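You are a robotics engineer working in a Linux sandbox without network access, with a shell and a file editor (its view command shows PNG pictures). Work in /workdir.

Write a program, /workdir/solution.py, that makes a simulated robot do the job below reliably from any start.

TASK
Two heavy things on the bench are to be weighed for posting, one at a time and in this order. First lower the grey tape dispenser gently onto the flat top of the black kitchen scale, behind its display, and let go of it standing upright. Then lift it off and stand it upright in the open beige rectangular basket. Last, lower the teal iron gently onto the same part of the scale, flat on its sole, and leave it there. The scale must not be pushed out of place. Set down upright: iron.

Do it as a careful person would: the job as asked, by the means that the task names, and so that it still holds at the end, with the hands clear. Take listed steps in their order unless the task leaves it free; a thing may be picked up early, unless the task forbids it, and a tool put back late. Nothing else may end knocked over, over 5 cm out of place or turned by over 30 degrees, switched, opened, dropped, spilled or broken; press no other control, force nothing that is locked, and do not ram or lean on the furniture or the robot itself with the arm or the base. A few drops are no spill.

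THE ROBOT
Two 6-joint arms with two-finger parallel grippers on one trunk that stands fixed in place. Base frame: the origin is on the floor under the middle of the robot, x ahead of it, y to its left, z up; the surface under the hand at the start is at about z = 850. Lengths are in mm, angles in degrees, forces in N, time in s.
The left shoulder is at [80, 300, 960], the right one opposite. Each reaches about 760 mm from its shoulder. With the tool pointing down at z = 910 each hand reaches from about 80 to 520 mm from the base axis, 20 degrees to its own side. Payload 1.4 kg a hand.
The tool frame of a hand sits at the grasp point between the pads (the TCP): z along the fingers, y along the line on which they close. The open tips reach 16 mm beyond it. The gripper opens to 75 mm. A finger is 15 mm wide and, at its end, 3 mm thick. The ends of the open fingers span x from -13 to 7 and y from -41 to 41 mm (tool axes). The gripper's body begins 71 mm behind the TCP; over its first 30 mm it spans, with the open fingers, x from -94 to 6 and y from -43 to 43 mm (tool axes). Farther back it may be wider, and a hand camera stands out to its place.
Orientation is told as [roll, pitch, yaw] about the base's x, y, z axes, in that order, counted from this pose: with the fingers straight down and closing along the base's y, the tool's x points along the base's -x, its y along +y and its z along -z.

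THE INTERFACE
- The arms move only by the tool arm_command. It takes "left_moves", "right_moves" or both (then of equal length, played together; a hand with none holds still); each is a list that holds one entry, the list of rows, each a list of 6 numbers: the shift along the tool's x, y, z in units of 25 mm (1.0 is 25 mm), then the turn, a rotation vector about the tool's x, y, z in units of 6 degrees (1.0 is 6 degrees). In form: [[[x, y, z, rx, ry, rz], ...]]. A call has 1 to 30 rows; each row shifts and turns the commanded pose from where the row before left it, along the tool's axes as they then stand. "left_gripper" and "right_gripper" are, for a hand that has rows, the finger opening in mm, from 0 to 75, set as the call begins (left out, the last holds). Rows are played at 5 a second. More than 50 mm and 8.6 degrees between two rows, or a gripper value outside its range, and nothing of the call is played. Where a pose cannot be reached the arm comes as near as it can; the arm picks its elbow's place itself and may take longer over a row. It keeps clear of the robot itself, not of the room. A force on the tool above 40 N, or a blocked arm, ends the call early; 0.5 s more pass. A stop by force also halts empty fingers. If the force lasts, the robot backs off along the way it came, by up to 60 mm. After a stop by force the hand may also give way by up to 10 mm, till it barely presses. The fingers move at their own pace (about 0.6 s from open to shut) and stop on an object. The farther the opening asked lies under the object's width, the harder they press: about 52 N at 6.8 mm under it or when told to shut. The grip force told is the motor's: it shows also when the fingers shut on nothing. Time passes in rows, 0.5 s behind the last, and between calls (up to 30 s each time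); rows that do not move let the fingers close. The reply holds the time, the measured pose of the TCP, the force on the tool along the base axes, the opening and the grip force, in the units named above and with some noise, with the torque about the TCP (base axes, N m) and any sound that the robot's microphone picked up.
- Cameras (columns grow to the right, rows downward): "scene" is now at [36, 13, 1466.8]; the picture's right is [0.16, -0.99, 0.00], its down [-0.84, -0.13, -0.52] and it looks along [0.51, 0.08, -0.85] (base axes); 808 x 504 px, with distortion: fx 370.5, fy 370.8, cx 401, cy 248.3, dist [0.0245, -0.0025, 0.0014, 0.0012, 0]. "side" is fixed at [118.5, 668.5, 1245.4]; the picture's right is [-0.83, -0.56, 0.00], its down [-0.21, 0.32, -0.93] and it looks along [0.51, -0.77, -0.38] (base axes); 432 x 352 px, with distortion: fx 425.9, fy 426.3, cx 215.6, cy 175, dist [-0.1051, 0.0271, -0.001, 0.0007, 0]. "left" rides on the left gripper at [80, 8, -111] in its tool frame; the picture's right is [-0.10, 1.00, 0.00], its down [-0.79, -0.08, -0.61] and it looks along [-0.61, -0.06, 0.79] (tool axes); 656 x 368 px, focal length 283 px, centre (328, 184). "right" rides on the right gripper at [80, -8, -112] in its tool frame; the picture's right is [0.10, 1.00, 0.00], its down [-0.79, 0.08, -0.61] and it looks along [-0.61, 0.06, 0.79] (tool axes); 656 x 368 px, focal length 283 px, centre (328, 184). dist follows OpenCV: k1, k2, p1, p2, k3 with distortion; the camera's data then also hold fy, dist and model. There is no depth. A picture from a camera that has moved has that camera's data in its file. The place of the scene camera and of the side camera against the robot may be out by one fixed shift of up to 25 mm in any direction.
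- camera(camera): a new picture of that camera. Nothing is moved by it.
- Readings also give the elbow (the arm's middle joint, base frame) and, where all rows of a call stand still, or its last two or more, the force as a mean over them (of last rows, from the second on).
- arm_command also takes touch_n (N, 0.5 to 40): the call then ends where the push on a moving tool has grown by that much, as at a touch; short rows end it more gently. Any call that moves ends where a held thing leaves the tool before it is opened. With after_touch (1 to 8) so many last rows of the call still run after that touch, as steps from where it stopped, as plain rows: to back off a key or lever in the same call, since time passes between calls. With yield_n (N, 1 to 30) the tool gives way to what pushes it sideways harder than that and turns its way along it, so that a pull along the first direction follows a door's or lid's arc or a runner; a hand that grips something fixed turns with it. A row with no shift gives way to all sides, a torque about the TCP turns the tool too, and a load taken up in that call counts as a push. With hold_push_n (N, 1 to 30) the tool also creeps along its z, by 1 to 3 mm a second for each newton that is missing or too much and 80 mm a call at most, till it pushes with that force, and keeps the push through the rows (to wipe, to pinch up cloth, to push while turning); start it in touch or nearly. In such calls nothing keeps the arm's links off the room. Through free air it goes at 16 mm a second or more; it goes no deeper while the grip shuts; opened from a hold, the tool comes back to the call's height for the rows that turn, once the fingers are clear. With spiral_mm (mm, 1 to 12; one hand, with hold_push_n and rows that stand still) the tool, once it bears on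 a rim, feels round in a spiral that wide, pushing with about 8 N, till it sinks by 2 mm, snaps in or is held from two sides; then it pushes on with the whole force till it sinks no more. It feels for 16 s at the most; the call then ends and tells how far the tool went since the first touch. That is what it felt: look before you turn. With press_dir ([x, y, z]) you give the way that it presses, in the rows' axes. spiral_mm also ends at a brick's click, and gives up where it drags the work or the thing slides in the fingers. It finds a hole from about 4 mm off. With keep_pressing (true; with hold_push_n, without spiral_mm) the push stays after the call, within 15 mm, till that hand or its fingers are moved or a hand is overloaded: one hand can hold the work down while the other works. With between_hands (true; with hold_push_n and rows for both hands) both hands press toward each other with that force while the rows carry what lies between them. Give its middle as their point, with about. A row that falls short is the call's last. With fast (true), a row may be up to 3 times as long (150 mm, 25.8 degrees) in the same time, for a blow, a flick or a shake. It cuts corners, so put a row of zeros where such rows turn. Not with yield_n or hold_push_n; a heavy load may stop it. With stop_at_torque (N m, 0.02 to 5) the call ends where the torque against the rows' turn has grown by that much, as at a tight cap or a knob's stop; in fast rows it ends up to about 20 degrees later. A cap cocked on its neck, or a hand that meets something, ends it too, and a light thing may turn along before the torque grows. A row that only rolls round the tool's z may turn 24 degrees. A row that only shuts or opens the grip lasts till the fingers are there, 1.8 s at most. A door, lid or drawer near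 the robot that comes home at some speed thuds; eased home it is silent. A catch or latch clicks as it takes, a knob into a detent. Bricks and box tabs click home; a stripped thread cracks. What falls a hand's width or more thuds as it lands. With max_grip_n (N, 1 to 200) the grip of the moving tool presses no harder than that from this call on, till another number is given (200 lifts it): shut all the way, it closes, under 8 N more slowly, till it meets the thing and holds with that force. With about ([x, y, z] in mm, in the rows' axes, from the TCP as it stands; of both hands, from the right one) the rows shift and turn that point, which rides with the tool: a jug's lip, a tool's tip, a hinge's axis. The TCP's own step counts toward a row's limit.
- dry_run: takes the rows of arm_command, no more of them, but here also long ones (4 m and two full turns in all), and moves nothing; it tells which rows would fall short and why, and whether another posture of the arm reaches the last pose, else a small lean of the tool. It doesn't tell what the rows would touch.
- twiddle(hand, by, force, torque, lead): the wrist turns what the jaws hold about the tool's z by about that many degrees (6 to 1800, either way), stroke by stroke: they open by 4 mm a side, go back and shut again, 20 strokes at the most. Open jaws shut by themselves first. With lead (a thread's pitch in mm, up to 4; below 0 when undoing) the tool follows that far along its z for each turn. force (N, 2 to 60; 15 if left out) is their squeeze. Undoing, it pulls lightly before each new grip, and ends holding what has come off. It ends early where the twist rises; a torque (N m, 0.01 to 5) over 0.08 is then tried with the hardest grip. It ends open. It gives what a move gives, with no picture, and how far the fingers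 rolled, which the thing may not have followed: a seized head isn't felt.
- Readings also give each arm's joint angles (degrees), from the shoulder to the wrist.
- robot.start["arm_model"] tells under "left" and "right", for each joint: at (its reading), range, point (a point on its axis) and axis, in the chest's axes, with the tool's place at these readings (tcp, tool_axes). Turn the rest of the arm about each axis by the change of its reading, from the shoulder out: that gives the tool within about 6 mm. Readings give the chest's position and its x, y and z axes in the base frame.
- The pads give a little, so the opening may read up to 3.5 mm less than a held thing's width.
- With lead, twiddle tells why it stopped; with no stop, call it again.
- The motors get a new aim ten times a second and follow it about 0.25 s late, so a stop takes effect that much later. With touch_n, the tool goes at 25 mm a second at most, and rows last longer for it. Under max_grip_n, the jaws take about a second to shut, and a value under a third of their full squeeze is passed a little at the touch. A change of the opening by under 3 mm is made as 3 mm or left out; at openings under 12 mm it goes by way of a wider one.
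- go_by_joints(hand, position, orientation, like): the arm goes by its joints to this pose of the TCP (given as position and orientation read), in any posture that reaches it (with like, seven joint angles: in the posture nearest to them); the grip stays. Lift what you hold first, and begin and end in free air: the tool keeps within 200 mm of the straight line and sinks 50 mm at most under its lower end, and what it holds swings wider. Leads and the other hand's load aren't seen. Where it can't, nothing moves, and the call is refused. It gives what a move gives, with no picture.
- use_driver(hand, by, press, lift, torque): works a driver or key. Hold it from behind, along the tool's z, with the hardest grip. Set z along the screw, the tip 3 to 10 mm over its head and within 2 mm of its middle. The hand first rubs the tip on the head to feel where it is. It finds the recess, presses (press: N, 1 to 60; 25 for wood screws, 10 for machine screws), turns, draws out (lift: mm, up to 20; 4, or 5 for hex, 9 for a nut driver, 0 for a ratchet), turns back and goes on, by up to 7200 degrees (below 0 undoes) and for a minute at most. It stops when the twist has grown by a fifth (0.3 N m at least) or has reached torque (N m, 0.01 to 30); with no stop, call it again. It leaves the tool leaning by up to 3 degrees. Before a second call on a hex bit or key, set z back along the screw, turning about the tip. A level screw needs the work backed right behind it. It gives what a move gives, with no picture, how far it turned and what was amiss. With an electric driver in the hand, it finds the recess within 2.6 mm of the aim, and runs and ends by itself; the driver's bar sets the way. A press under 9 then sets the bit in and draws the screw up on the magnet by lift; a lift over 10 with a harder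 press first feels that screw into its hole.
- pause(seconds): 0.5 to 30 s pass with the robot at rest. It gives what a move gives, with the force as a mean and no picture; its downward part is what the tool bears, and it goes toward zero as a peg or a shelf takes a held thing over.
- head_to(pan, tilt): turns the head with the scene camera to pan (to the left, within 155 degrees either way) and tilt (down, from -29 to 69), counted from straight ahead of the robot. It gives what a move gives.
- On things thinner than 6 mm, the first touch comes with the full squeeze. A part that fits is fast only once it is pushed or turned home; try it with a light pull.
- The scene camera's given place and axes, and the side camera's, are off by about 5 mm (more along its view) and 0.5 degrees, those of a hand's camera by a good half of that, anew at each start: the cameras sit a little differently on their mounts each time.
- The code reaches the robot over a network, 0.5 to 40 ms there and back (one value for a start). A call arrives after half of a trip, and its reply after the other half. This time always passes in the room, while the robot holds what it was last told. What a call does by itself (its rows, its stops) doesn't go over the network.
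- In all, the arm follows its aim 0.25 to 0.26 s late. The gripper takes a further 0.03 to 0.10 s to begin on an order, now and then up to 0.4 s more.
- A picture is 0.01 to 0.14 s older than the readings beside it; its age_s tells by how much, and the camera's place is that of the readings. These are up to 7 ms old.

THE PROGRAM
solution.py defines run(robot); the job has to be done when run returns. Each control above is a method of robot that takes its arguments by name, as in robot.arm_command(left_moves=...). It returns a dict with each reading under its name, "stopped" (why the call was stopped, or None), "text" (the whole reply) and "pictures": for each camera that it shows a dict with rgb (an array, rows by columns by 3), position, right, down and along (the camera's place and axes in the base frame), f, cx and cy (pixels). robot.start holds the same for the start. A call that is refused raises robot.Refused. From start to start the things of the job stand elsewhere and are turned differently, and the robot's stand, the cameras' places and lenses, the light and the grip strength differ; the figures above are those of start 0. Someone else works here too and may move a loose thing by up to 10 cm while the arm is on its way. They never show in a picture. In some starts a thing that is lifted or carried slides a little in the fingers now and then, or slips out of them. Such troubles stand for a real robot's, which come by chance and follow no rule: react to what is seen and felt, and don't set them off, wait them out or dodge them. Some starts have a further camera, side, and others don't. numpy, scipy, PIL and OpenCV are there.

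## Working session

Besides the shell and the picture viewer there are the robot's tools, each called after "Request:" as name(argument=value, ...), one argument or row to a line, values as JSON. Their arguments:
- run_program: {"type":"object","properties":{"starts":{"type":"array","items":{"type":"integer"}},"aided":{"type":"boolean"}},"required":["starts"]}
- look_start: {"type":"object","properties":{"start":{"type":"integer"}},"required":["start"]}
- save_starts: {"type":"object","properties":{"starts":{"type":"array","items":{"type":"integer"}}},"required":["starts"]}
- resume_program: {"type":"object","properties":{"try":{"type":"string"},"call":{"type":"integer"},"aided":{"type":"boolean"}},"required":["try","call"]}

Start 0 reads:
t: 0.0
left_position: [396.7, 297.4, 886.2]
left_orientation: [-0.4, 0.0, -0.6]
left_ft_force: [-0.1, 0.3, -0.1]
left_moment: [-0.02, 0.0, 0.03]
left_width: 75.0
left_gripper_force: 0.0
left_joint angles: [0.3, 26.6, 0.0, 93.2, 60.2, 89.6, -0.4]
left_elbow: [198.1, 299.0, 1196.1]
right_position: [398.0, -301.5, 884.6]
right_orientation: [0.3, -0.3, -0.1]
right_ft_force: [-0.1, -0.4, 0.1]
right_moment: [0.03, 0.02, -0.01]
right_width: 75.0
right_gripper_force: 0.0
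right_joint angles: [-0.3, 26.7, 0.0, 93.3, 59.7, 89.7, -0.2]
right_elbow: [199.0, -301.2, 1196.0]
chest position: [0.2, 0.0, 960.0]
chest axes: [[1.0, 0.0, 0.0], [0.0, 1.0, 0.0], [0.0, 0.0, 1.0]]
head pan, tilt: [9.0, 58.6]
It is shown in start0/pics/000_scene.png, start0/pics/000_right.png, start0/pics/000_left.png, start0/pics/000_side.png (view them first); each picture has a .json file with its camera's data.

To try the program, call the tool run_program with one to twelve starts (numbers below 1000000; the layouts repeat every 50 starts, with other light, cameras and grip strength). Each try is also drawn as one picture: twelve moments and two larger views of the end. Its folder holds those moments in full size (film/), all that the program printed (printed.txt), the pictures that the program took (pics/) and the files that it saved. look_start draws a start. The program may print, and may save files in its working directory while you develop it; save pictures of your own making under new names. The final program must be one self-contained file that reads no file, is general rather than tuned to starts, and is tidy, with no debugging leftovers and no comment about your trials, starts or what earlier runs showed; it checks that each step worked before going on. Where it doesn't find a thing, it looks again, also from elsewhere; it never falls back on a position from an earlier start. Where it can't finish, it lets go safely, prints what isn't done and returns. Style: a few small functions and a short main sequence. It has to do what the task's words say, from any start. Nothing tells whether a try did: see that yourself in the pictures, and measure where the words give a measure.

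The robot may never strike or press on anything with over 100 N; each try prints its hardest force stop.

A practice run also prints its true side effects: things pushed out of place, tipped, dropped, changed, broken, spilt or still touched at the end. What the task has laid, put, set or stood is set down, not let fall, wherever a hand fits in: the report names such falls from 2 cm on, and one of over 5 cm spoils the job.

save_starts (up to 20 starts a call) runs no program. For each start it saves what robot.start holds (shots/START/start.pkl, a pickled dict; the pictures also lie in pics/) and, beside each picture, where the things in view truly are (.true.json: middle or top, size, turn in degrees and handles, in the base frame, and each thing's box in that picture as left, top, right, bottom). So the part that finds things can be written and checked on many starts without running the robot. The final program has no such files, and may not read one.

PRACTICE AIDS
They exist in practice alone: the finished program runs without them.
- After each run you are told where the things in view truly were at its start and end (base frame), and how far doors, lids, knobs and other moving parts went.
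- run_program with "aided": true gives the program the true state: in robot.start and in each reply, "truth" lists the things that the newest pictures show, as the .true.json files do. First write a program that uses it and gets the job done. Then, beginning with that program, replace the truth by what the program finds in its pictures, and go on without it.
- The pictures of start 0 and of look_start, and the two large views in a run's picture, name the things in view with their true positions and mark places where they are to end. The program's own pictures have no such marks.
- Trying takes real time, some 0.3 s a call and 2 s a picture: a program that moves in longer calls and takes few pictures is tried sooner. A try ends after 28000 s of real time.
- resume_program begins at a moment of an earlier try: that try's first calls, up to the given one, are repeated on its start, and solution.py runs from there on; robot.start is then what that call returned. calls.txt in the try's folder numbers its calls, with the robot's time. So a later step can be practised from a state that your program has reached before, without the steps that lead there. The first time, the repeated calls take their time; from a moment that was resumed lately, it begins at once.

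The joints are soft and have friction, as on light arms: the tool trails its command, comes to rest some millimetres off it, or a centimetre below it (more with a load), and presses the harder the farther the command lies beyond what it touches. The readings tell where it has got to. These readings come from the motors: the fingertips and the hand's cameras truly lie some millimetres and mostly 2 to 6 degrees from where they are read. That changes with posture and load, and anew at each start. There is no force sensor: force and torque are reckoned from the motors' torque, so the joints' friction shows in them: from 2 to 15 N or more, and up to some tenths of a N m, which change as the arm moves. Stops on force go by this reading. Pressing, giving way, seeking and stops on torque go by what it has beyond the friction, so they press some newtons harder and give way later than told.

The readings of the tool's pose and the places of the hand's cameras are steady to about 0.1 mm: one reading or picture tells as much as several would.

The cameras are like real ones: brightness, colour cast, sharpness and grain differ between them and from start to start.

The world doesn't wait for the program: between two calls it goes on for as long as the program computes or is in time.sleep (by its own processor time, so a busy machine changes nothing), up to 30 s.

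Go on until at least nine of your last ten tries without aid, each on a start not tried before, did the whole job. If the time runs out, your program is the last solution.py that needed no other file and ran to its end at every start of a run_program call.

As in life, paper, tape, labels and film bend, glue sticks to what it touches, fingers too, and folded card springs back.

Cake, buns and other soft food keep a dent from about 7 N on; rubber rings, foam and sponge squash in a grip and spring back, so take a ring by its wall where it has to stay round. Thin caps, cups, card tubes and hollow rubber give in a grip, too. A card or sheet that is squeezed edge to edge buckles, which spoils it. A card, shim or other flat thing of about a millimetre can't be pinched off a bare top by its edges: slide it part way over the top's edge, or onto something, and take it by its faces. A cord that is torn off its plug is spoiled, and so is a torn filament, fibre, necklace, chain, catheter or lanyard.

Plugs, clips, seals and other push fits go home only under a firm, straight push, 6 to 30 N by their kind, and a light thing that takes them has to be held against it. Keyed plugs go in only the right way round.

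```bash
cd /workdir; ls -laR . | head -60; for f in start0/pics/*.json; do echo $f; cat $f; echo; done; nproc; free -g; python3 -V; pip list 2>/dev/null
```

```text
.:
total 16
drwxr-xr-x  4 agent agent 4096 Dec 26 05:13 .
drwxr-xr-x 22 root  root  4096 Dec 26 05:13 ..
drwxr-xr-x  2 agent agent 4096 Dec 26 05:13 pics
drwxr-xr-x  3 agent agent 4096 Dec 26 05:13 start0

./pics:
total 8
drwxr-xr-x 2 agent agent 4096 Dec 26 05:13 .
drwxr-xr-x 4 agent agent 4096 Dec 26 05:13 ..

./start0:
total 12
drwxr-xr-x 3 agent agent 4096 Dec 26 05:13 .
drwxr-xr-x 4 agent agent 4096 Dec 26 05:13 ..
drwxr-xr-x 2 agent agent 4096 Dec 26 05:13 pics

./start0/pics:
total 1316
drwxr-xr-x 2 agent agent   4096 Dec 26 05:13 .
drwxr-xr-x 3 agent agent   4096 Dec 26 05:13 ..
-rw-r--r-- 1 agent agent    195 Jan  1  1970 000_left.json
-rw-r--r-- 1 agent agent 259214 Jan  1  1970 000_left.png
-rw-r--r-- 1 agent agent    196 Jan  1  1970 000_right.json
-rw-r--r-- 1 agent agent 293155 Jan  1  1970 000_right.png
-rw-r--r-- 1 agent agent    271 Jan  1  1970 000_scene.json
-rw-r--r-- 1 agent agent 537187 Jan  1  1970 000_scene.png
-rw-r--r-- 1 agent agent    273 Jan  1  1970 000_side.json
-rw-r--r-- 1 agent agent 221934 Jan  1  1970 000_side.png
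start0/pics/000_left.json
{"position": [316.0, 307.2, 997.2], "right": [0.1085, 0.9941, -0.0074], "down": [0.7848, -0.0811, 0.6144], "along": [0.6101, -0.0725, -0.789], "f": 283.4, "cx": 328.0, "cy": 184.0, "age_s": 0.04}
start0/pics/000_right.json
{"position": [317.9, -310.5, 996.0], "right": [-0.0958, 0.9954, 0.0033], "down": [0.7833, 0.0733, 0.6173], "along": [0.6141, 0.0617, -0.7868], "f": 283.4, "cx": 328.0, "cy": 184.0, "age_s": 0.039}
start0/pics/000_scene.json
{"position": [36.0, 13.0, 1466.8], "right": [0.1569, -0.9876, 0.0], "down": [-0.8431, -0.1339, -0.5208], "along": [0.5144, 0.0817, -0.8537], "f": 370.5, "cx": 401.0, "cy": 248.3, "fy": 370.8, "dist": [0.0245, -0.0025, 0.0014, 0.0012, 0], "model": "radial", "age_s": 0.04}
start0/pics/000_side.json
{"position": [118.5, 668.5, 1245.4], "right": [-0.8311, -0.5561, 0.0], "down": [-0.211, 0.3153, -0.9253], "along": [0.5146, -0.769, -0.3793], "f": 425.9, "cx": 215.6, "cy": 175.0, "fy": 426.3, "dist": [-0.1051, 0.0271, -0.001, 0.0007, 0], "model": "radial", "age_s": 0.027}
2
               total        used        free      shared  buff/cache   available
Mem:               3           0           3           0           0           3
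Swap:              0           0           0
Python 3.13.15
```

View /workdir/start0/pics/000_scene.png

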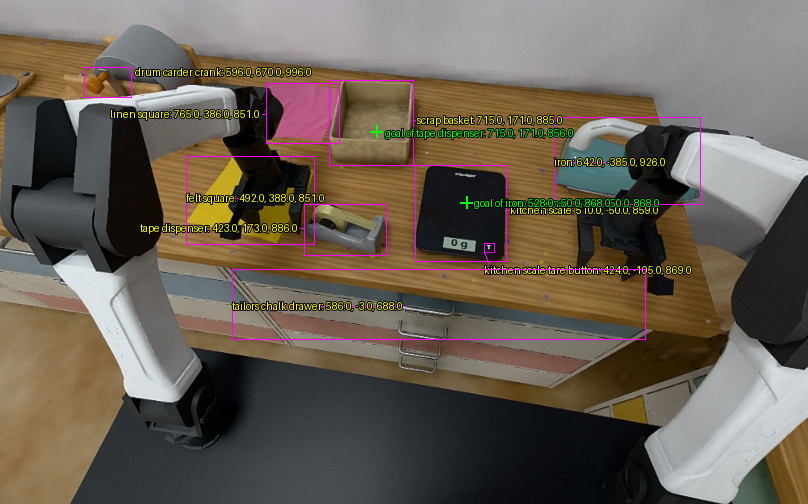

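View /workdir/start0/pics/000_right.png

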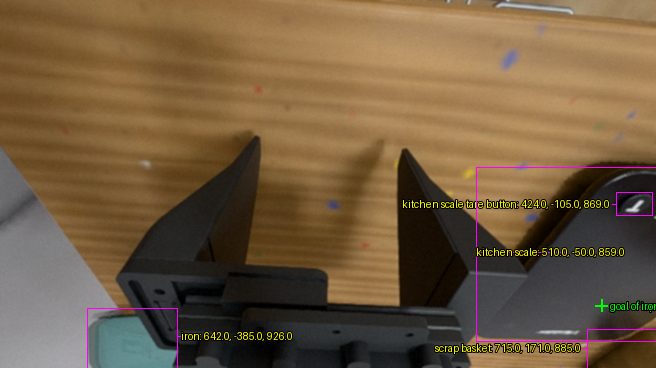

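View /workdir/start0/pics/000_left.png

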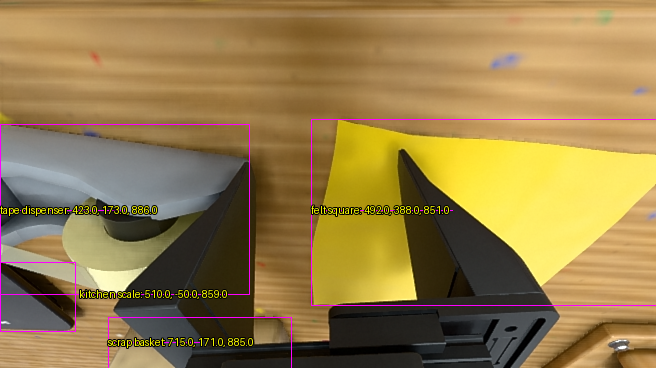

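View /workdir/start0/pics/000_side.png

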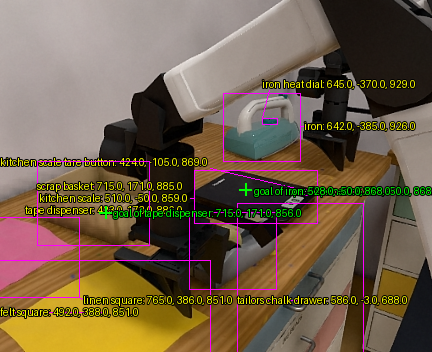

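Request:
save_starts(
  starts=[0,1,2,3,4,5,6,7,8,9,10,11,12,13,14,15,16,17,18,19],
)

```text
shots/0: start.pkl, pics/000_scene.true.json, pics/000_right.true.json, pics/000_left.true.json, pics/000_side.true.json
shots/1: start.pkl, pics/000_scene.true.json, pics/000_right.true.json, pics/000_left.true.json, pics/000_side.true.json
shots/2: start.pkl, pics/000_scene.true.json, pics/000_right.true.json, pics/000_left.true.json, pics/000_side.true.json
shots/3: start.pkl, pics/000_scene.true.json, pics/000_right.true.json, pics/000_left.true.json, pics/000_side.true.json
shots/4: start.pkl, pics/000_scene.true.json, pics/000_right.true.json, pics/000_left.true.json, pics/000_side.true.json
shots/5: start.pkl, pics/000_scene.true.json, pics/000_right.true.json, pics/000_left.true.json, pics/000_side.true.json
shots/6: start.pkl, pics/000_scene.true.json, pics/000_right.true.json, pics/000_left.true.json, pics/000_side.true.json
shots/7: start.pkl, pics/000_scene.true.json, pics/000_right.true.json, pics/000_left.true.json, pics/000_side.true.json
shots/8: start.pkl, pics/000_scene.true.json, pics/000_right.true.json, pics/000_left.true.json, pics/000_side.true.json
shots/9: start.pkl, pics/000_scene.true.json, pics/000_right.true.json, pics/000_left.true.json, pics/000_side.true.json
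shots/10: start.pkl, pics/000_scene.true.json, pics/000_right.true.json, pics/000_left.true.json, pics/000_side.true.json
shots/11: start.pkl, pics/000_scene.true.json, pics/000_right.true.json, pics/000_left.true.json, pics/000_side.true.json
shots/12: start.pkl, pics/000_scene.true.json, pics/000_right.true.json, pics/000_left.true.json, pics/000_side.true.json
shots/13: start.pkl, pics/000_scene.true.json, pics/000_right.true.json, pics/000_left.true.json, pics/000_side.true.json
shots/14: start.pkl, pics/000_scene.true.json, pics/000_right.true.json, pics/000_left.true.json, pics/000_side.true.json
shots/15: start.pkl, pics/000_scene.true.json, pics/000_right.true.json, pics/000_left.true.json, pics/000_side.true.json
shots/16: start.pkl, pics/000_scene.true.json, pics/000_right.true.json, pics/000_left.true.json, pics/000_side.true.json
shots/17: start.pkl, pics/000_scene.true.json, pics/000_right.true.json, pics/000_left.true.json, pics/000_side.true.json
shots/18: start.pkl, pics/000_scene.true.json, pics/000_right.true.json, pics/000_left.true.json, pics/000_side.true.json
shots/19: start.pkl, pics/000_scene.true.json, pics/000_right.true.json, pics/000_left.true.json, pics/000_side.true.json
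```

```bash
cd /workdir; python3 -c "
import numpy, scipy, cv2, PIL
print(numpy.__version__, scipy.__version__, cv2.__version__, PIL.__version__)
import importlib
for m in ['matplotlib','sklearn','skimage','torch','numba']:
    try:
        importlib.import_module(m); print(m,'ok')
    except Exception as e: print(m,'no')
"; which gcc g++ cc; ls -R shots | head -40
```

```text
2.3.5 1.16.1 4.12.0 12.3.0
matplotlib no
sklearn no
skimage no
torch no
numba no
shots:
0
1
10
11
12
13
14
15
16
17
18
19
2
3
4
5
6
7
8
9

shots/0:
pics
start.pkl

shots/0/pics:
000_left.json
000_left.png
000_left.true.json
000_right.json
000_right.png
000_right.true.json
000_scene.json
000_scene.png
000_scene.true.json
000_side.json
000_side.png
000_side.true.json
which: no gcc in (/usr/local/sbin:/usr/local/bin:/usr/sbin:/usr/bin:/sbin:/bin)
which: no g++ in (/usr/local/sbin:/usr/local/bin:/usr/sbin:/usr/bin:/sbin:/bin)
which: no cc in (/usr/local/sbin:/usr/local/bin:/usr/sbin:/usr/bin:/sbin:/bin)
```

```bash
cd /workdir; cat shots/0/pics/000_scene.true.json; echo; python3 -c "
import pickle, pprint
d=pickle.load(open('shots/0/start.pkl','rb'))
for k,v in d.items():
    if k=='pictures':
        for c,p in v.items(): print(c,{a:(b if a!='rgb' else b.shape) for a,b in p.items()})
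    else: print(k, v)
"
```

```text
{"time_s": 0.0, "things": [{"name": "tape dispenser", "centre": [423.0, 173.0, 886.0], "size": [150.0, 58.0, 72.0], "yaw": 81.0, "tilt": 0, "foot_top_z": [850.0, 922.0], "box": [304, 204, 386, 255]}, {"name": "kitchen scale pan", "top": [528.0, -50.0, 868.0], "size": [146.0, 140.0], "yaw": -90.0}, {"name": "scrap basket", "top": [715.0, 171.0, 856.0], "size": [188.0, 158.0], "yaw": -174.0}, {"name": "iron", "centre": [642.0, -385.0, 926.0], "size": [280.0, 115.0, 151.0], "yaw": 78.0, "tilt": 0, "foot_top_z": [850.0, 1001.0], "handles": [[644.0, -375.0, 979.0]], "box": [554, 117, 700, 204]}, {"name": "felt square", "centre": [492.0, 388.0, 851.0], "corners": [[381.0, 302.0, 851.0], [578.0, 282.0, 852.0], [598.0, 478.0, 851.0], [400.0, 498.0, 851.0]], "top_z": 852.0, "own_corners": [[400.0, 498.0, 851.0], [381.0, 302.0, 851.0], [578.0, 282.0, 852.0], [598.0, 478.0, 851.0]], "lies_open": 1.0, "box": [186, 156, 314, 244]}, {"name": "kitchen scale tare button", "centre": [424.0, -105.0, 869.0], "handles": [[424.0, -105.0, 871.0]], "moves": "slides", "axis": [0.0, 0.0, -1.0], "now": -0.0, "shut_open": [0.0, 2.0], "box": [484, 243, 494, 252]}, {"name": "iron heat dial", "centre": [645.0, -370.0, 929.0], "handles": [[645.0, -370.0, 930.0]], "moves": "turns", "axis": [0.0, 0.0, -1.0], "pivot": [645.0, -370.0, 924.0], "now": 0.0, "shut_open": [0.0, 270.0]}, {"name": "kitchen scale", "centre": [510.0, -50.0, 859.0], "size": [170.0, 220.0, 18.0], "yaw": -90.0, "tilt": 0, "foot_top_z": [850.0, 868.0], "box": [415, 165, 506, 261]}, {"name": "scrap basket", "centre": [715.0, 171.0, 885.0], "size": [200.0, 170.0, 70.0], "yaw": -174.0, "tilt": 0, "foot_top_z": [850.0, 920.0], "box": [329, 80, 413, 165]}, {"name": "linen square", "centre": [765.0, 386.0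, 851.0], "corners": [[656.0, 483.0, 852.0], [665.0, 288.0, 851.0], [862.0, 296.0, 853.0], [853.0, 490.0, 853.0]], "top_z": 853.0, "own_corners": [[656.0, 483.0, 852.0], [665.0, 288.0, 851.0], [862.0, 296.0, 853.0], [853.0, 490.0, 853.0]], "lies_open": 1.0, "box": [266, 83, 339, 143]}, {"name": "tailors chalk drawer", "centre": [586.0, -3.0, 688.0], "handles": [[346.0, -3.0, 706.0]], "moves": "slides", "axis": [-1.0, 0.0, 0.0], "now": 0.0, "shut_open": [0.0, 382.0], "box": [232, 269, 645, 339]}, {"name": "drum carder crank", "centre": [596.0, 670.0, 996.0], "handles": [[570.0, 670.0, 1020.0]], "moves": "turns", "axis": [1.0, 0.0, 0.0], "pivot": [619.0, 670.0, 960.0], "now": 0.0, "shut_open": [0.0, 360.0], "box": [84, 67, 131, 97]}]}
stopped None
text t: 0.0
left_position: [396.7, 297.4, 886.2]
left_orientation: [-0.4, 0.0, -0.6]
left_ft_force: [-0.1, 0.3, -0.1]
left_moment: [-0.02, 0.0, 0.03]
left_width: 75.0
left_gripper_force: 0.0
left_joint angles: [0.3, 26.6, 0.0, 93.2, 60.2, 89.6, -0.4]
left_elbow: [198.1, 299.0, 1196.1]
right_position: [398.0, -301.5, 884.6]
right_orientation: [0.3, -0.3, -0.1]
right_ft_force: [-0.1, -0.4, 0.1]
right_moment: [0.03, 0.02, -0.01]
right_width: 75.0
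right_gripper_force: 0.0
right_joint angles: [-0.3, 26.7, 0.0, 93.3, 59.7, 89.7, -0.2]
right_elbow: [199.0, -301.2, 1196.0]
chest position: [0.2, 0.0, 960.0]
chest axes: [[1.0, 0.0, 0.0], [0.0, 1.0, 0.0], [0.0, 0.0, 1.0]]
head pan, tilt: [9.0, 58.6]
t 0.0
left_position [396.7, 297.4, 886.2]
left_orientation [-0.4, 0.0, -0.6]
left_ft_force [-0.1, 0.3, -0.1]
left_moment [-0.02, 0.0, 0.03]
left_width 75.0
left_gripper_force 0.0
left_joint angles [0.3, 26.6, 0.0, 93.2, 60.2, 89.6, -0.4]
left_elbow [198.1, 299.0, 1196.1]
right_position [398.0, -301.5, 884.6]
right_orientation [0.3, -0.3, -0.1]
right_ft_force [-0.1, -0.4, 0.1]
right_moment [0.03, 0.02, -0.01]
right_width 75.0
right_gripper_force 0.0
right_joint angles [-0.3, 26.7, 0.0, 93.3, 59.7, 89.7, -0.2]
right_elbow [199.0, -301.2, 1196.0]
chest position [0.2, 0.0, 960.0]
chest axes [[1.0, 0.0, 0.0], [0.0, 1.0, 0.0], [0.0, 0.0, 1.0]]
head pan, tilt [9.0, 58.6]
scene {'position': array([  36. ,   13. , 1466.8]), 'right': array([ 0.1569, -0.9876,  0.    ]), 'down': array([-0.8431, -0.1339, -0.5208]), 'along': array([ 0.5144,  0.0817, -0.8537]), 'f': 370.5, 'cx': 401.0, 'cy': 248.3, 'fy': 370.8, 'dist': array([ 0.0245, -0.0025,  0.0014,  0.0012,  0.    ]), 'model': 'radial', 'age_s': 0.04, 'rgb': (504, 808, 3)}
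right {'position': array([ 317.9, -310.5,  996. ]), 'right': array([-0.0958,  0.9954,  0.0033]), 'down': array([0.7833, 0.0733, 0.6173]), 'along': array([ 0.6141,  0.0617, -0.7868]), 'f': 283.4, 'cx': 328.0, 'cy': 184.0, 'age_s': 0.039, 'rgb': (368, 656, 3)}
left {'position': array([316. , 307.2, 997.2]), 'right': array([ 0.1085,  0.9941, -0.0074]), 'down': array([ 0.7848, -0.0811,  0.6144]), 'along': array([ 0.6101, -0.0725, -0.789 ]), 'f': 283.4, 'cx': 328.0, 'cy': 184.0, 'age_s': 0.04, 'rgb': (368, 656, 3)}
side {'position': array([ 118.5,  668.5, 1245.4]), 'right': array([-0.8311, -0.5561,  0.    ]), 'down': array([-0.211 ,  0.3153, -0.9253]), 'along': array([ 0.5146, -0.769 , -0.3793]), 'f': 425.9, 'cx': 215.6, 'cy': 175.0, 'fy': 426.3, 'dist': array([-0.1051,  0.0271, -0.001 ,  0.0007,  0.    ]), 'model': 'radial', 'age_s': 0.027, 'rgb': (352, 432, 3)}
arm_model {'left': {'at': [0.28, 26.59, 0.0, 93.21, 60.18, 89.55, -0.35], 'range': [[-148.0, 173.0], [-88.0, 118.0], [0.0, 0.0], [2.0, 175.0], [-88.0, 88.0], [2.0, 178.0], [-118.0, 118.0]], 'point': [[60.0, 300.0, -40.9], [80.0, 299.9, 0.0], [80.0, 299.9, 0.0], [198.2, 299.3, 236.1], [440.6, 298.1, 166.4], [480.1, 297.9, 92.4], [440.6, 297.8, 57.1]], 'axis': [[0.0, 0.0, -1.0], [0.005, 1.0, 0.0], [0.0, 0.0, 0.0], [0.005, 1.0, 0.0], [0.005, 1.0, 0.0], [1.0, -0.005, 0.0005], [-0.0004, 0.0078, 1.0]], 'slides': [False, False, False, False, False, False, False], 'tcp': [396.7, 297.3, -73.9], 'tool_axes': [[-0.9999, 0.0111, -0.0005], [0.0111, 0.9999, -0.0078], [0.0004, -0.0078, -1.0]]}, 'right': {'at': [-0.31, 26.73, 0.0, 93.29, 59.72, 89.74, -0.22], 'range': [[-148.0, 173.0], [-88.0, 118.0], [0.0, 0.0], [2.0, 175.0], [-88.0, 88.0], [2.0, 178.0], [-118.0, 118.0]], 'point': [[60.0, -300.0, -40.9], [80.0, -300.1, 0.0], [80.0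, -300.1, 0.0], [198.7, -300.7, 235.8], [440.9, -302.0, 165.2], [480.7, -302.3, 91.4], [441.4, -301.9, 55.9]], 'axis': [[0.0, 0.0, 1.0], [0.0054, 1.0, 0.0], [0.0, 0.0, 0.0], [0.0054, 1.0, 0.0], [0.0054, 1.0, 0.0], [-1.0, 0.0054, -0.0046], [0.0046, 0.0045, -1.0]], 'slides': [False, False, False, False, False, False, False], 'tcp': [398.0, -301.3, -75.3], 'tool_axes': [[-1.0, 0.0016, -0.0046], [0.0015, 1.0, 0.0045], [0.0046, 0.0045, -1.0]]}}
```

```bash
cd /workdir; mkdir -p tmp; cat > mont.py <<'E'
import sys, cv2, numpy as np
def mont(files, out, cols=2, scale=1.0, labels=None):
    ims=[]
    for i,f in enumerate(files):
        im=cv2.imread(f) if isinstance(f,str) else f.copy()
        if im is None: continue
        im=cv2.resize(im,None,fx=scale,fy=scale,interpolation=cv2.INTER_AREA if scale<1 else cv2.INTER_CUBIC)
        lab=labels[i] if labels else (f[-40:] if isinstance(f,str) else '')
        cv2.putText(im,str(lab),(5,15),0,0.5,(0,0,255),1)
        ims.append(im)
    h=max(i.shape[0] for i in ims); w=max(i.shape[1] for i in ims)
    rows=(len(ims)+cols-1)//cols
    M=np.zeros((rows*h,cols*w,3),np.uint8)
    for k,im in enumerate(ims):
        M[k//cols*h:k//cols*h+im.shape[0],k%cols*w:k%cols*w+im.shape[1]]=im
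    cv2.imwrite(out,M)
if __name__=='__main__':
    mont(sys.argv[4:],sys.argv[1],int(sys.argv[2]),float(sys.argv[3]))
E
python3 mont.py tmp/m1.png 2 1 shots/{0,1,2,3,4,5}/pics/000_scene.png;python3 mont.py tmp/m2.png 2 1 shots/{6,7,8,9,10,11}/pics/000_scene.png
```

```text
(no output)
```

View /workdir/tmp/m1.png

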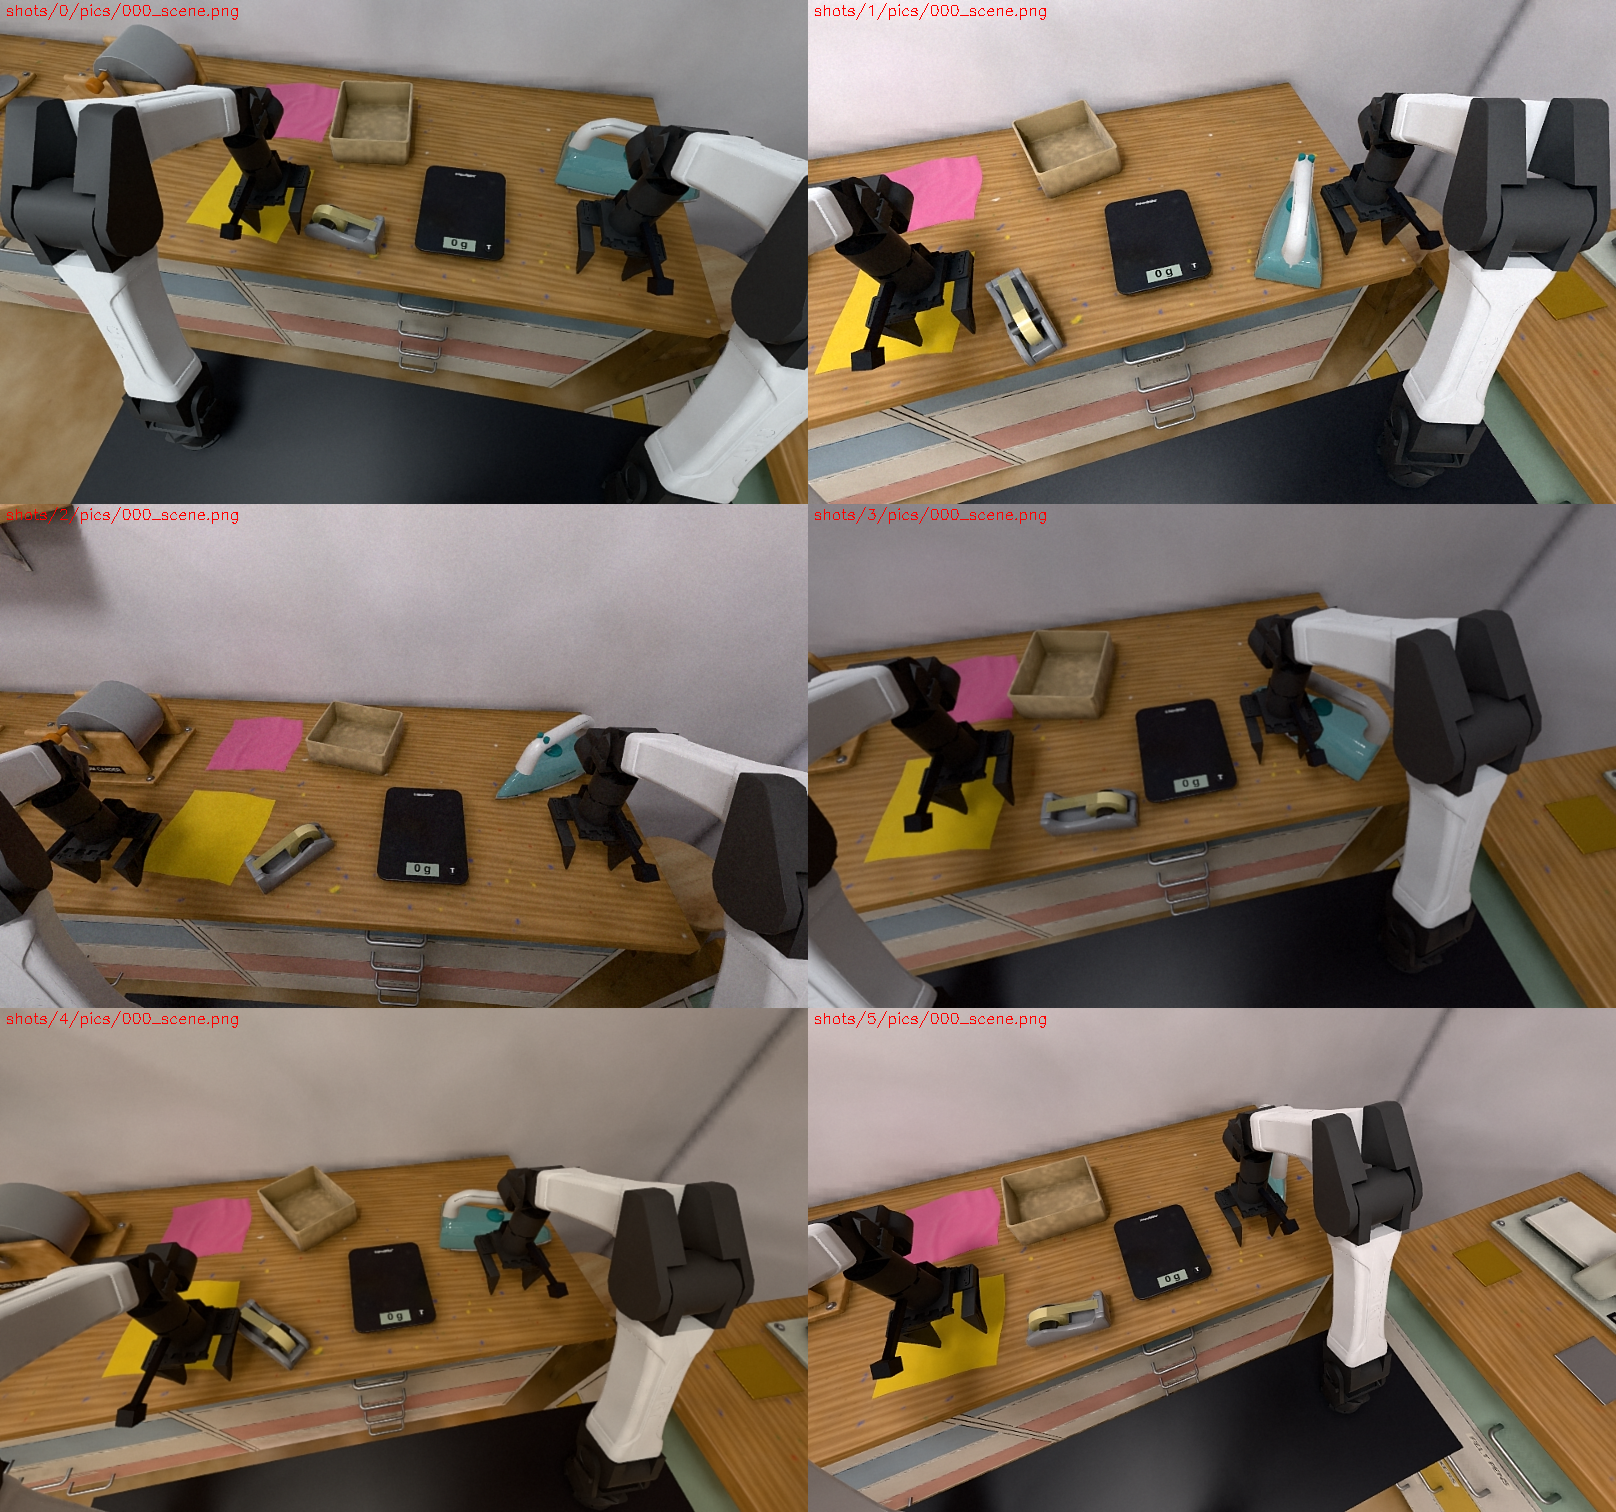

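```bash
cd /workdir; cat > tab.py <<'E'
import json,glob,pickle,sys
def truth(s):
    T={}
    for f in glob.glob(f'shots/{s}/pics/*.true.json'):
        for t in json.load(open(f))['things']:
            n=t['name']+('_top' if 'top' in t else '')
            T.setdefault(n,t)
    return T
if __name__=='__main__':
  for s in sorted(int(x.split('/')[1]) for x in glob.glob('shots/*')):
    T=truth(s); d=pickle.load(open(f'shots/{s}/start.pkl','rb'))
    o=f'{s:3d} '
    for n in ['tape dispenser','kitchen scale','scrap basket','iron']:
        t=T.get(n)
        o+= f"{n[:4]} {t['centre'][0]:4.0f} {t['centre'][1]:4.0f} {t['foot_top_z'][0]:3.0f} y{t['yaw']:4.0f} {[int(a) for a in t['size']]}| " if t else f'{n} none | '
    print(o, [int(a) for a in d['left_position']],[int(a) for a in d['right_position']],d['head pan, tilt'], d['pictures']['scene']['position'], round(d['pictures']['scene']['f']), 'side' in d['pictures'])
E
python3 tab.py; python3 -c "
from tab import *
for s in range(20): print(s, list(truth(s)))"|sort -k2 | cut -c1-260 | head -20
```

```text
  0 tape  423  173 850 y  81 [150, 58, 72]| kitc  510  -50 850 y -90 [170, 220, 18]| scra  715  171 850 y-174 [200, 170, 70]| iron  642 -385 850 y  78 [280, 115, 151]|  [396, 297, 886] [398, -301, 884] [9.0, 58.6] [  36.    13.  1466.8] 370 True
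  1 tape  400  183 850 y-159 [150, 58, 72]| kitc  510  -50 850 y -90 [170, 220, 18]| scra  794   89 850 y  15 [200, 170, 70]| iron  475 -314 850 y 153 [280, 115, 151]|  [397, 299, 886] [378, -411, 886] [-15.4, 53.9] [  40.8  -23.9 1474. ] 401 True
  2 tape  388  248 850 y -46 [150, 58, 72]| kitc  460    0 850 y -90 [170, 220, 18]| scrap basket none | iron  640 -273 850 y -54 [280, 115, 151]|  [318, 544, 886] [398, -300, 884] [3.8, 44.2] [  56.2    6.8 1490.3] 348 True
  3 tape  352  125 850 y -96 [150, 58, 72]| kitc  460  -50 850 y -90 [170, 220, 18]| scra  687  166 850 y -13 [200, 170, 70]| iron  462 -304 850 y-140 [280, 115, 151]|  [397, 298, 887] [389, -220, 886] [-11.7, 56.5] [  38.5  -17.4 1469.9] 372 True
  4 tape  373  195 850 y-132 [150, 58, 72]| kitc  460  -50 850 y -90 [170, 220, 18]| scra  717  124 850 y-148 [200, 170, 70]| iron  564 -334 850 y  75 [280, 115, 151]|  [306, 297, 884] [397, -300, 884] [-9.2, 51.7] [  45.9  -14.9 1477.4] 324 True
  5 tape  360  115 850 y  84 [150, 58, 72]| kitc  460 -100 850 y -90 [170, 220, 18]| scra  675   92 850 y -88 [200, 170, 70]| iron  593 -438 850 y -14 [280, 115, 151]|  [396, 297, 885] [398, -303, 884] [-22.2, 56.5] [  33.9  -32.7 1470. ] 326 True
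  6 tape  383  255 850 y 136 [150, 58, 72]| kitc  460    0 850 y -90 [170, 220, 18]| scra  769  171 850 y 105 [200, 170, 70]| iron  620 -230 850 y   2 [280, 115, 151]|  [497, 299, 874] [397, -302, 884] [9.6, 50.1] [  47.9   15.9 1480.1] 337 True
  7 tape  368  162 850 y   1 [150, 58, 72]| kitc  460    0 850 y -90 [170, 220, 18]| scra  758  173 850 y-135 [200, 170, 70]| iron  363 -259 850 y -75 [280, 115, 151]|  [394, 300, 892] [498, -303, 879] [-28.1, 53.2] [  34.3  -42.9 1475. ] 361 True
  8 tape  435  243 850 y 132 [150, 58, 72]| kitc  460    0 850 y -90 [170, 220, 18]| scra  710  120 850 y 113 [200, 170, 70]| iron  542 -292 850 y 146 [280, 115, 151]|  [305, 299, 885] [305, -302, 884] [-15.4, 64.3] [  25.3  -19.7 1459. ] 341 True
  9 tape  376  120 850 y  73 [150, 58, 72]| kitc  460 -100 850 y -90 [170, 220, 18]| scra  727  112 850 y 166 [200, 170, 70]| iron  469 -377 850 y -93 [280, 115, 151]|  [398, 299, 886] [307, -301, 884] [-13.4, 59.4] [  33.6  -18.9 1465.6] 316 True
 10 tape  424   66 850 y-148 [150, 58, 72]| kitc  510 -150 850 y -90 [170, 220, 18]| scra  685   78 850 y  -2 [200, 170, 70]| iron  450 -429 850 y 152 [280, 115, 151]|  [394, 299, 887] [497, -299, 873] [-28.4, 52.8] [  34.7  -43.5 1475.7] 418 True
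 11 tape  419  150 850 y  13 [150, 58, 72]| kitc  460    0 850 y -90 [170, 220, 18]| scra  683  185 850 y-180 [200, 170, 70]| iron  398 -243 850 y  84 [280, 115, 151]|  [396, 298, 884] [498, -303, 877] [-21.1, 56.2] [  34.9  -31.2 1470.3] 398 True
 12 tape  446   57 850 y -32 [150, 58, 72]| kitc  460 -150 850 y -90 [170, 220, 18]| scra  712  -31 850 y -62 [200, 170, 70]| iron  613 -395 850 y  92 [280, 115, 151]|  [396, 299, 885] [399, -299, 884] [-5.9, 55.9] [  40.7   -8.9 1470.9] 300 True
 13 tape  458  205 850 y-119 [150, 58, 72]| kitc  560    0 850 y -90 [170, 220, 18]| scra  731  204 850 y 170 [200, 170, 70]| iron  501 -294 850 y 148 [280, 115, 151]|  [397, 301, 885] [377, -408, 884] [-11.8, 55.4] [  40.1  -17.9 1471.6] 373 True
 14 tape  356   38 850 y 179 [150, 58, 72]| kitc  460 -150 850 y -90 [170, 220, 18]| scra  686   43 850 y 175 [200, 170, 70]| iron  530 -468 850 y-104 [280, 115, 151]|  [399, 302, 885] [397, -299, 884] [-9.8, 53.6] [  43.2  -15.4 1474.4] 346 True
 15 tape  382  112 850 y -68 [150, 58, 72]| kitc  460 -100 850 y -90 [170, 220, 18]| scra  735   95 850 y  81 [200, 170, 70]| iron  470 -365 850 y -44 [280, 115, 151]|  [395, 299, 888] [306, -299, 884] [-26.6, 57.4] [  29.9  -38.  1468.6] 336 True
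 16 tape  437  134 850 y-150 [150, 58, 72]| kitc  510 -100 850 y -90 [170, 220, 18]| scrap basket none | iron  634 -438 850 y  37 [280, 115, 151]|  [397, 300, 884] [394, -299, 884] [6.0, 48.4] [  50.9   10.2 1483. ] 325 True
 17 tape  455  143 850 y-177 [150, 58, 72]| kitc  510 -100 850 y -90 [170, 220, 18]| scra  753  114 850 y  92 [200, 170, 70]| iron  585 -406 850 y -28 [280, 115, 151]|  [397, 300, 885] [394, -300, 884] [-7.1, 53.4] [  44.   -11.2 1474.7] 314 True
 18 tape  399   72 850 y-134 [150, 58, 72]| kitc  460 -100 850 y -90 [170, 220, 18]| scra  743   53 850 y -53 [200, 170, 70]| iron  489 -292 850 y-178 [280, 115, 151]|  [393, 299, 889] [379, -406, 885] [-25.9, 56.3] [  31.9  -37.7 1470.2] 378 True
 19 tape  469  129 850 y 125 [150, 58, 72]| kitc  510  -50 850 y -90 [170, 220, 18]| scra  714  159 850 y  -2 [200, 170, 70]| iron  493 -299 850 y -14 [280, 115, 151]|  [398, 299, 885] [306, -300, 884] [-8.5, 48.3] [  50.5  -14.4 1483.2] 346 True
1 ['tape dispenser', 'kitchen scale pan_top', 'scrap basket_top', 'iron', 'felt square', 'iron heat dial', 'kitchen scale tare button', 'foil board', 'kitchen scale', 'linen square', 'tailors chalk drawer', 'drum carder crank', 'scrap basket']
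8 ['tape dispenser', 'kitchen scale pan_top', 'scrap basket_top', 'iron', 'felt square', 'iron heat dial', 'kitchen scale tare button', 'kitchen scale', 'foil board', 'tailors chalk drawer', 'linen square', 'scrap basket']
18 ['tape dispenser', 'kitchen scale pan_top', 'scrap basket_top', 'iron', 'felt square', 'iron heat dial', 'kitchen scale tare button', 'kitchen scale', 'linen square', 'foil board', 'drum carder drum', 'scrap basket', 'tailors chalk drawer']
19 ['tape dispenser', 'kitchen scale pan_top', 'scrap basket_top', 'iron', 'felt square', 'iron heat dial', 'kitchen scale tare button', 'kitchen scale', 'scrap basket', 'linen square', 'tailors chalk drawer', 'drum carder crank']
3 ['tape dispenser', 'kitchen scale pan_top', 'scrap basket_top', 'iron', 'felt square', 'iron heat dial', 'kitchen scale tare button', 'kitchen scale', 'scrap basket', 'tailors chalk drawer', 'linen square', 'drum carder crank']
4 ['tape dispenser', 'kitchen scale pan_top', 'scrap basket_top', 'iron', 'felt square', 'iron heat dial', 'kitchen scale tare button', 'kitchen scale', 'tailors chalk drawer', 'linen square', 'scrap basket']
2 ['tape dispenser', 'kitchen scale pan_top', 'scrap basket_top', 'iron', 'felt square', 'kitchen scale tare button', 'iron heat dial', 'drum carder crank', 'kitchen scale', 'drum carder drum', 'wool feed board', 'linen square', 'foil board', 'tailors chalk dr
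9 ['tape dispenser', 'kitchen scale pan_top', 'scrap basket_top', 'iron', 'felt square', 'kitchen scale tare button', 'iron heat dial', 'kitchen scale', 'linen square', 'drum carder crank', 'scrap basket', 'tailors chalk drawer', 'drum carder drum']
15 ['tape dispenser', 'kitchen scale pan_top', 'scrap basket_top', 'iron', 'felt square', 'kitchen scale tare button', 'iron heat dial', 'kitchen scale', 'linen square', 'tailors chalk drawer', 'scrap basket', 'drum carder drum']
0 ['tape dispenser', 'kitchen scale pan_top', 'scrap basket_top', 'iron', 'felt square', 'kitchen scale tare button', 'iron heat dial', 'kitchen scale', 'scrap basket', 'linen square', 'tailors chalk drawer', 'drum carder crank']
10 ['tape dispenser', 'kitchen scale pan_top', 'scrap basket_top', 'iron', 'felt square', 'kitchen scale tare button', 'iron heat dial', 'kitchen scale', 'tailors chalk drawer', 'drum carder crank', 'scrap basket', 'linen square', 'drum carder drum', 'big bead
6 ['tape dispenser', 'kitchen scale pan_top', 'scrap basket_top', 'iron', 'felt square', 'kitchen scale tare button', 'iron heat dial', 'linen square', 'scrap basket', 'kitchen scale', 'tailors chalk drawer', 'foil board', 'drum carder crank', 'big beads drawe
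5 ['tape dispenser', 'kitchen scale pan_top', 'scrap basket_top', 'iron', 'felt square', 'kitchen scale tare button', 'kitchen scale', 'iron heat dial', 'linen square', 'scrap basket', 'tailors chalk drawer', 'drum carder crank', 'drum carder drum']
14 ['tape dispenser', 'kitchen scale pan_top', 'scrap basket_top', 'iron', 'felt square', 'kitchen scale tare button', 'kitchen scale', 'iron heat dial', 'tailors chalk drawer', 'linen square', 'drum carder crank', 'drum carder drum', 'scrap basket', 'big bead
16 ['tape dispenser', 'kitchen scale pan_top', 'scrap basket_top', 'iron', 'felt square', 'kitchen scale tare button', 'kitchen scale', 'iron heat dial', 'tailors chalk drawer', 'linen square', 'drum carder crank', 'drum carder drum']
17 ['tape dispenser', 'kitchen scale pan_top', 'scrap basket_top', 'iron', 'felt square', 'kitchen scale tare button', 'kitchen scale', 'iron heat dial', 'tailors chalk drawer', 'linen square', 'drum carder crank', 'scrap basket', 'drum carder drum']
12 ['tape dispenser', 'kitchen scale pan_top', 'scrap basket_top', 'iron', 'felt square', 'kitchen scale tare button', 'kitchen scale', 'tailors chalk drawer', 'linen square', 'drum carder crank', 'drum carder drum', 'scrap basket', 'big beads drawer']
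13 ['tape dispenser', 'kitchen scale pan_top', 'scrap basket_top', 'iron', 'iron heat dial', 'felt square', 'foil board', 'kitchen scale', 'scrap basket', 'kitchen scale tare button', 'tailors chalk drawer', 'linen square']
7 ['tape dispenser', 'kitchen scale pan_top', 'scrap basket_top', 'iron', 'iron heat dial', 'felt square', 'kitchen scale tare button', 'kitchen scale', 'linen square', 'tailors chalk drawer', 'scrap basket']
11 ['tape dispenser', 'kitchen scale pan_top', 'scrap basket_top', 'iron', 'iron heat dial', 'felt square', 'kitchen scale tare button', 'kitchen scale', 'scrap basket', 'linen square', 'tailors chalk drawer']
```

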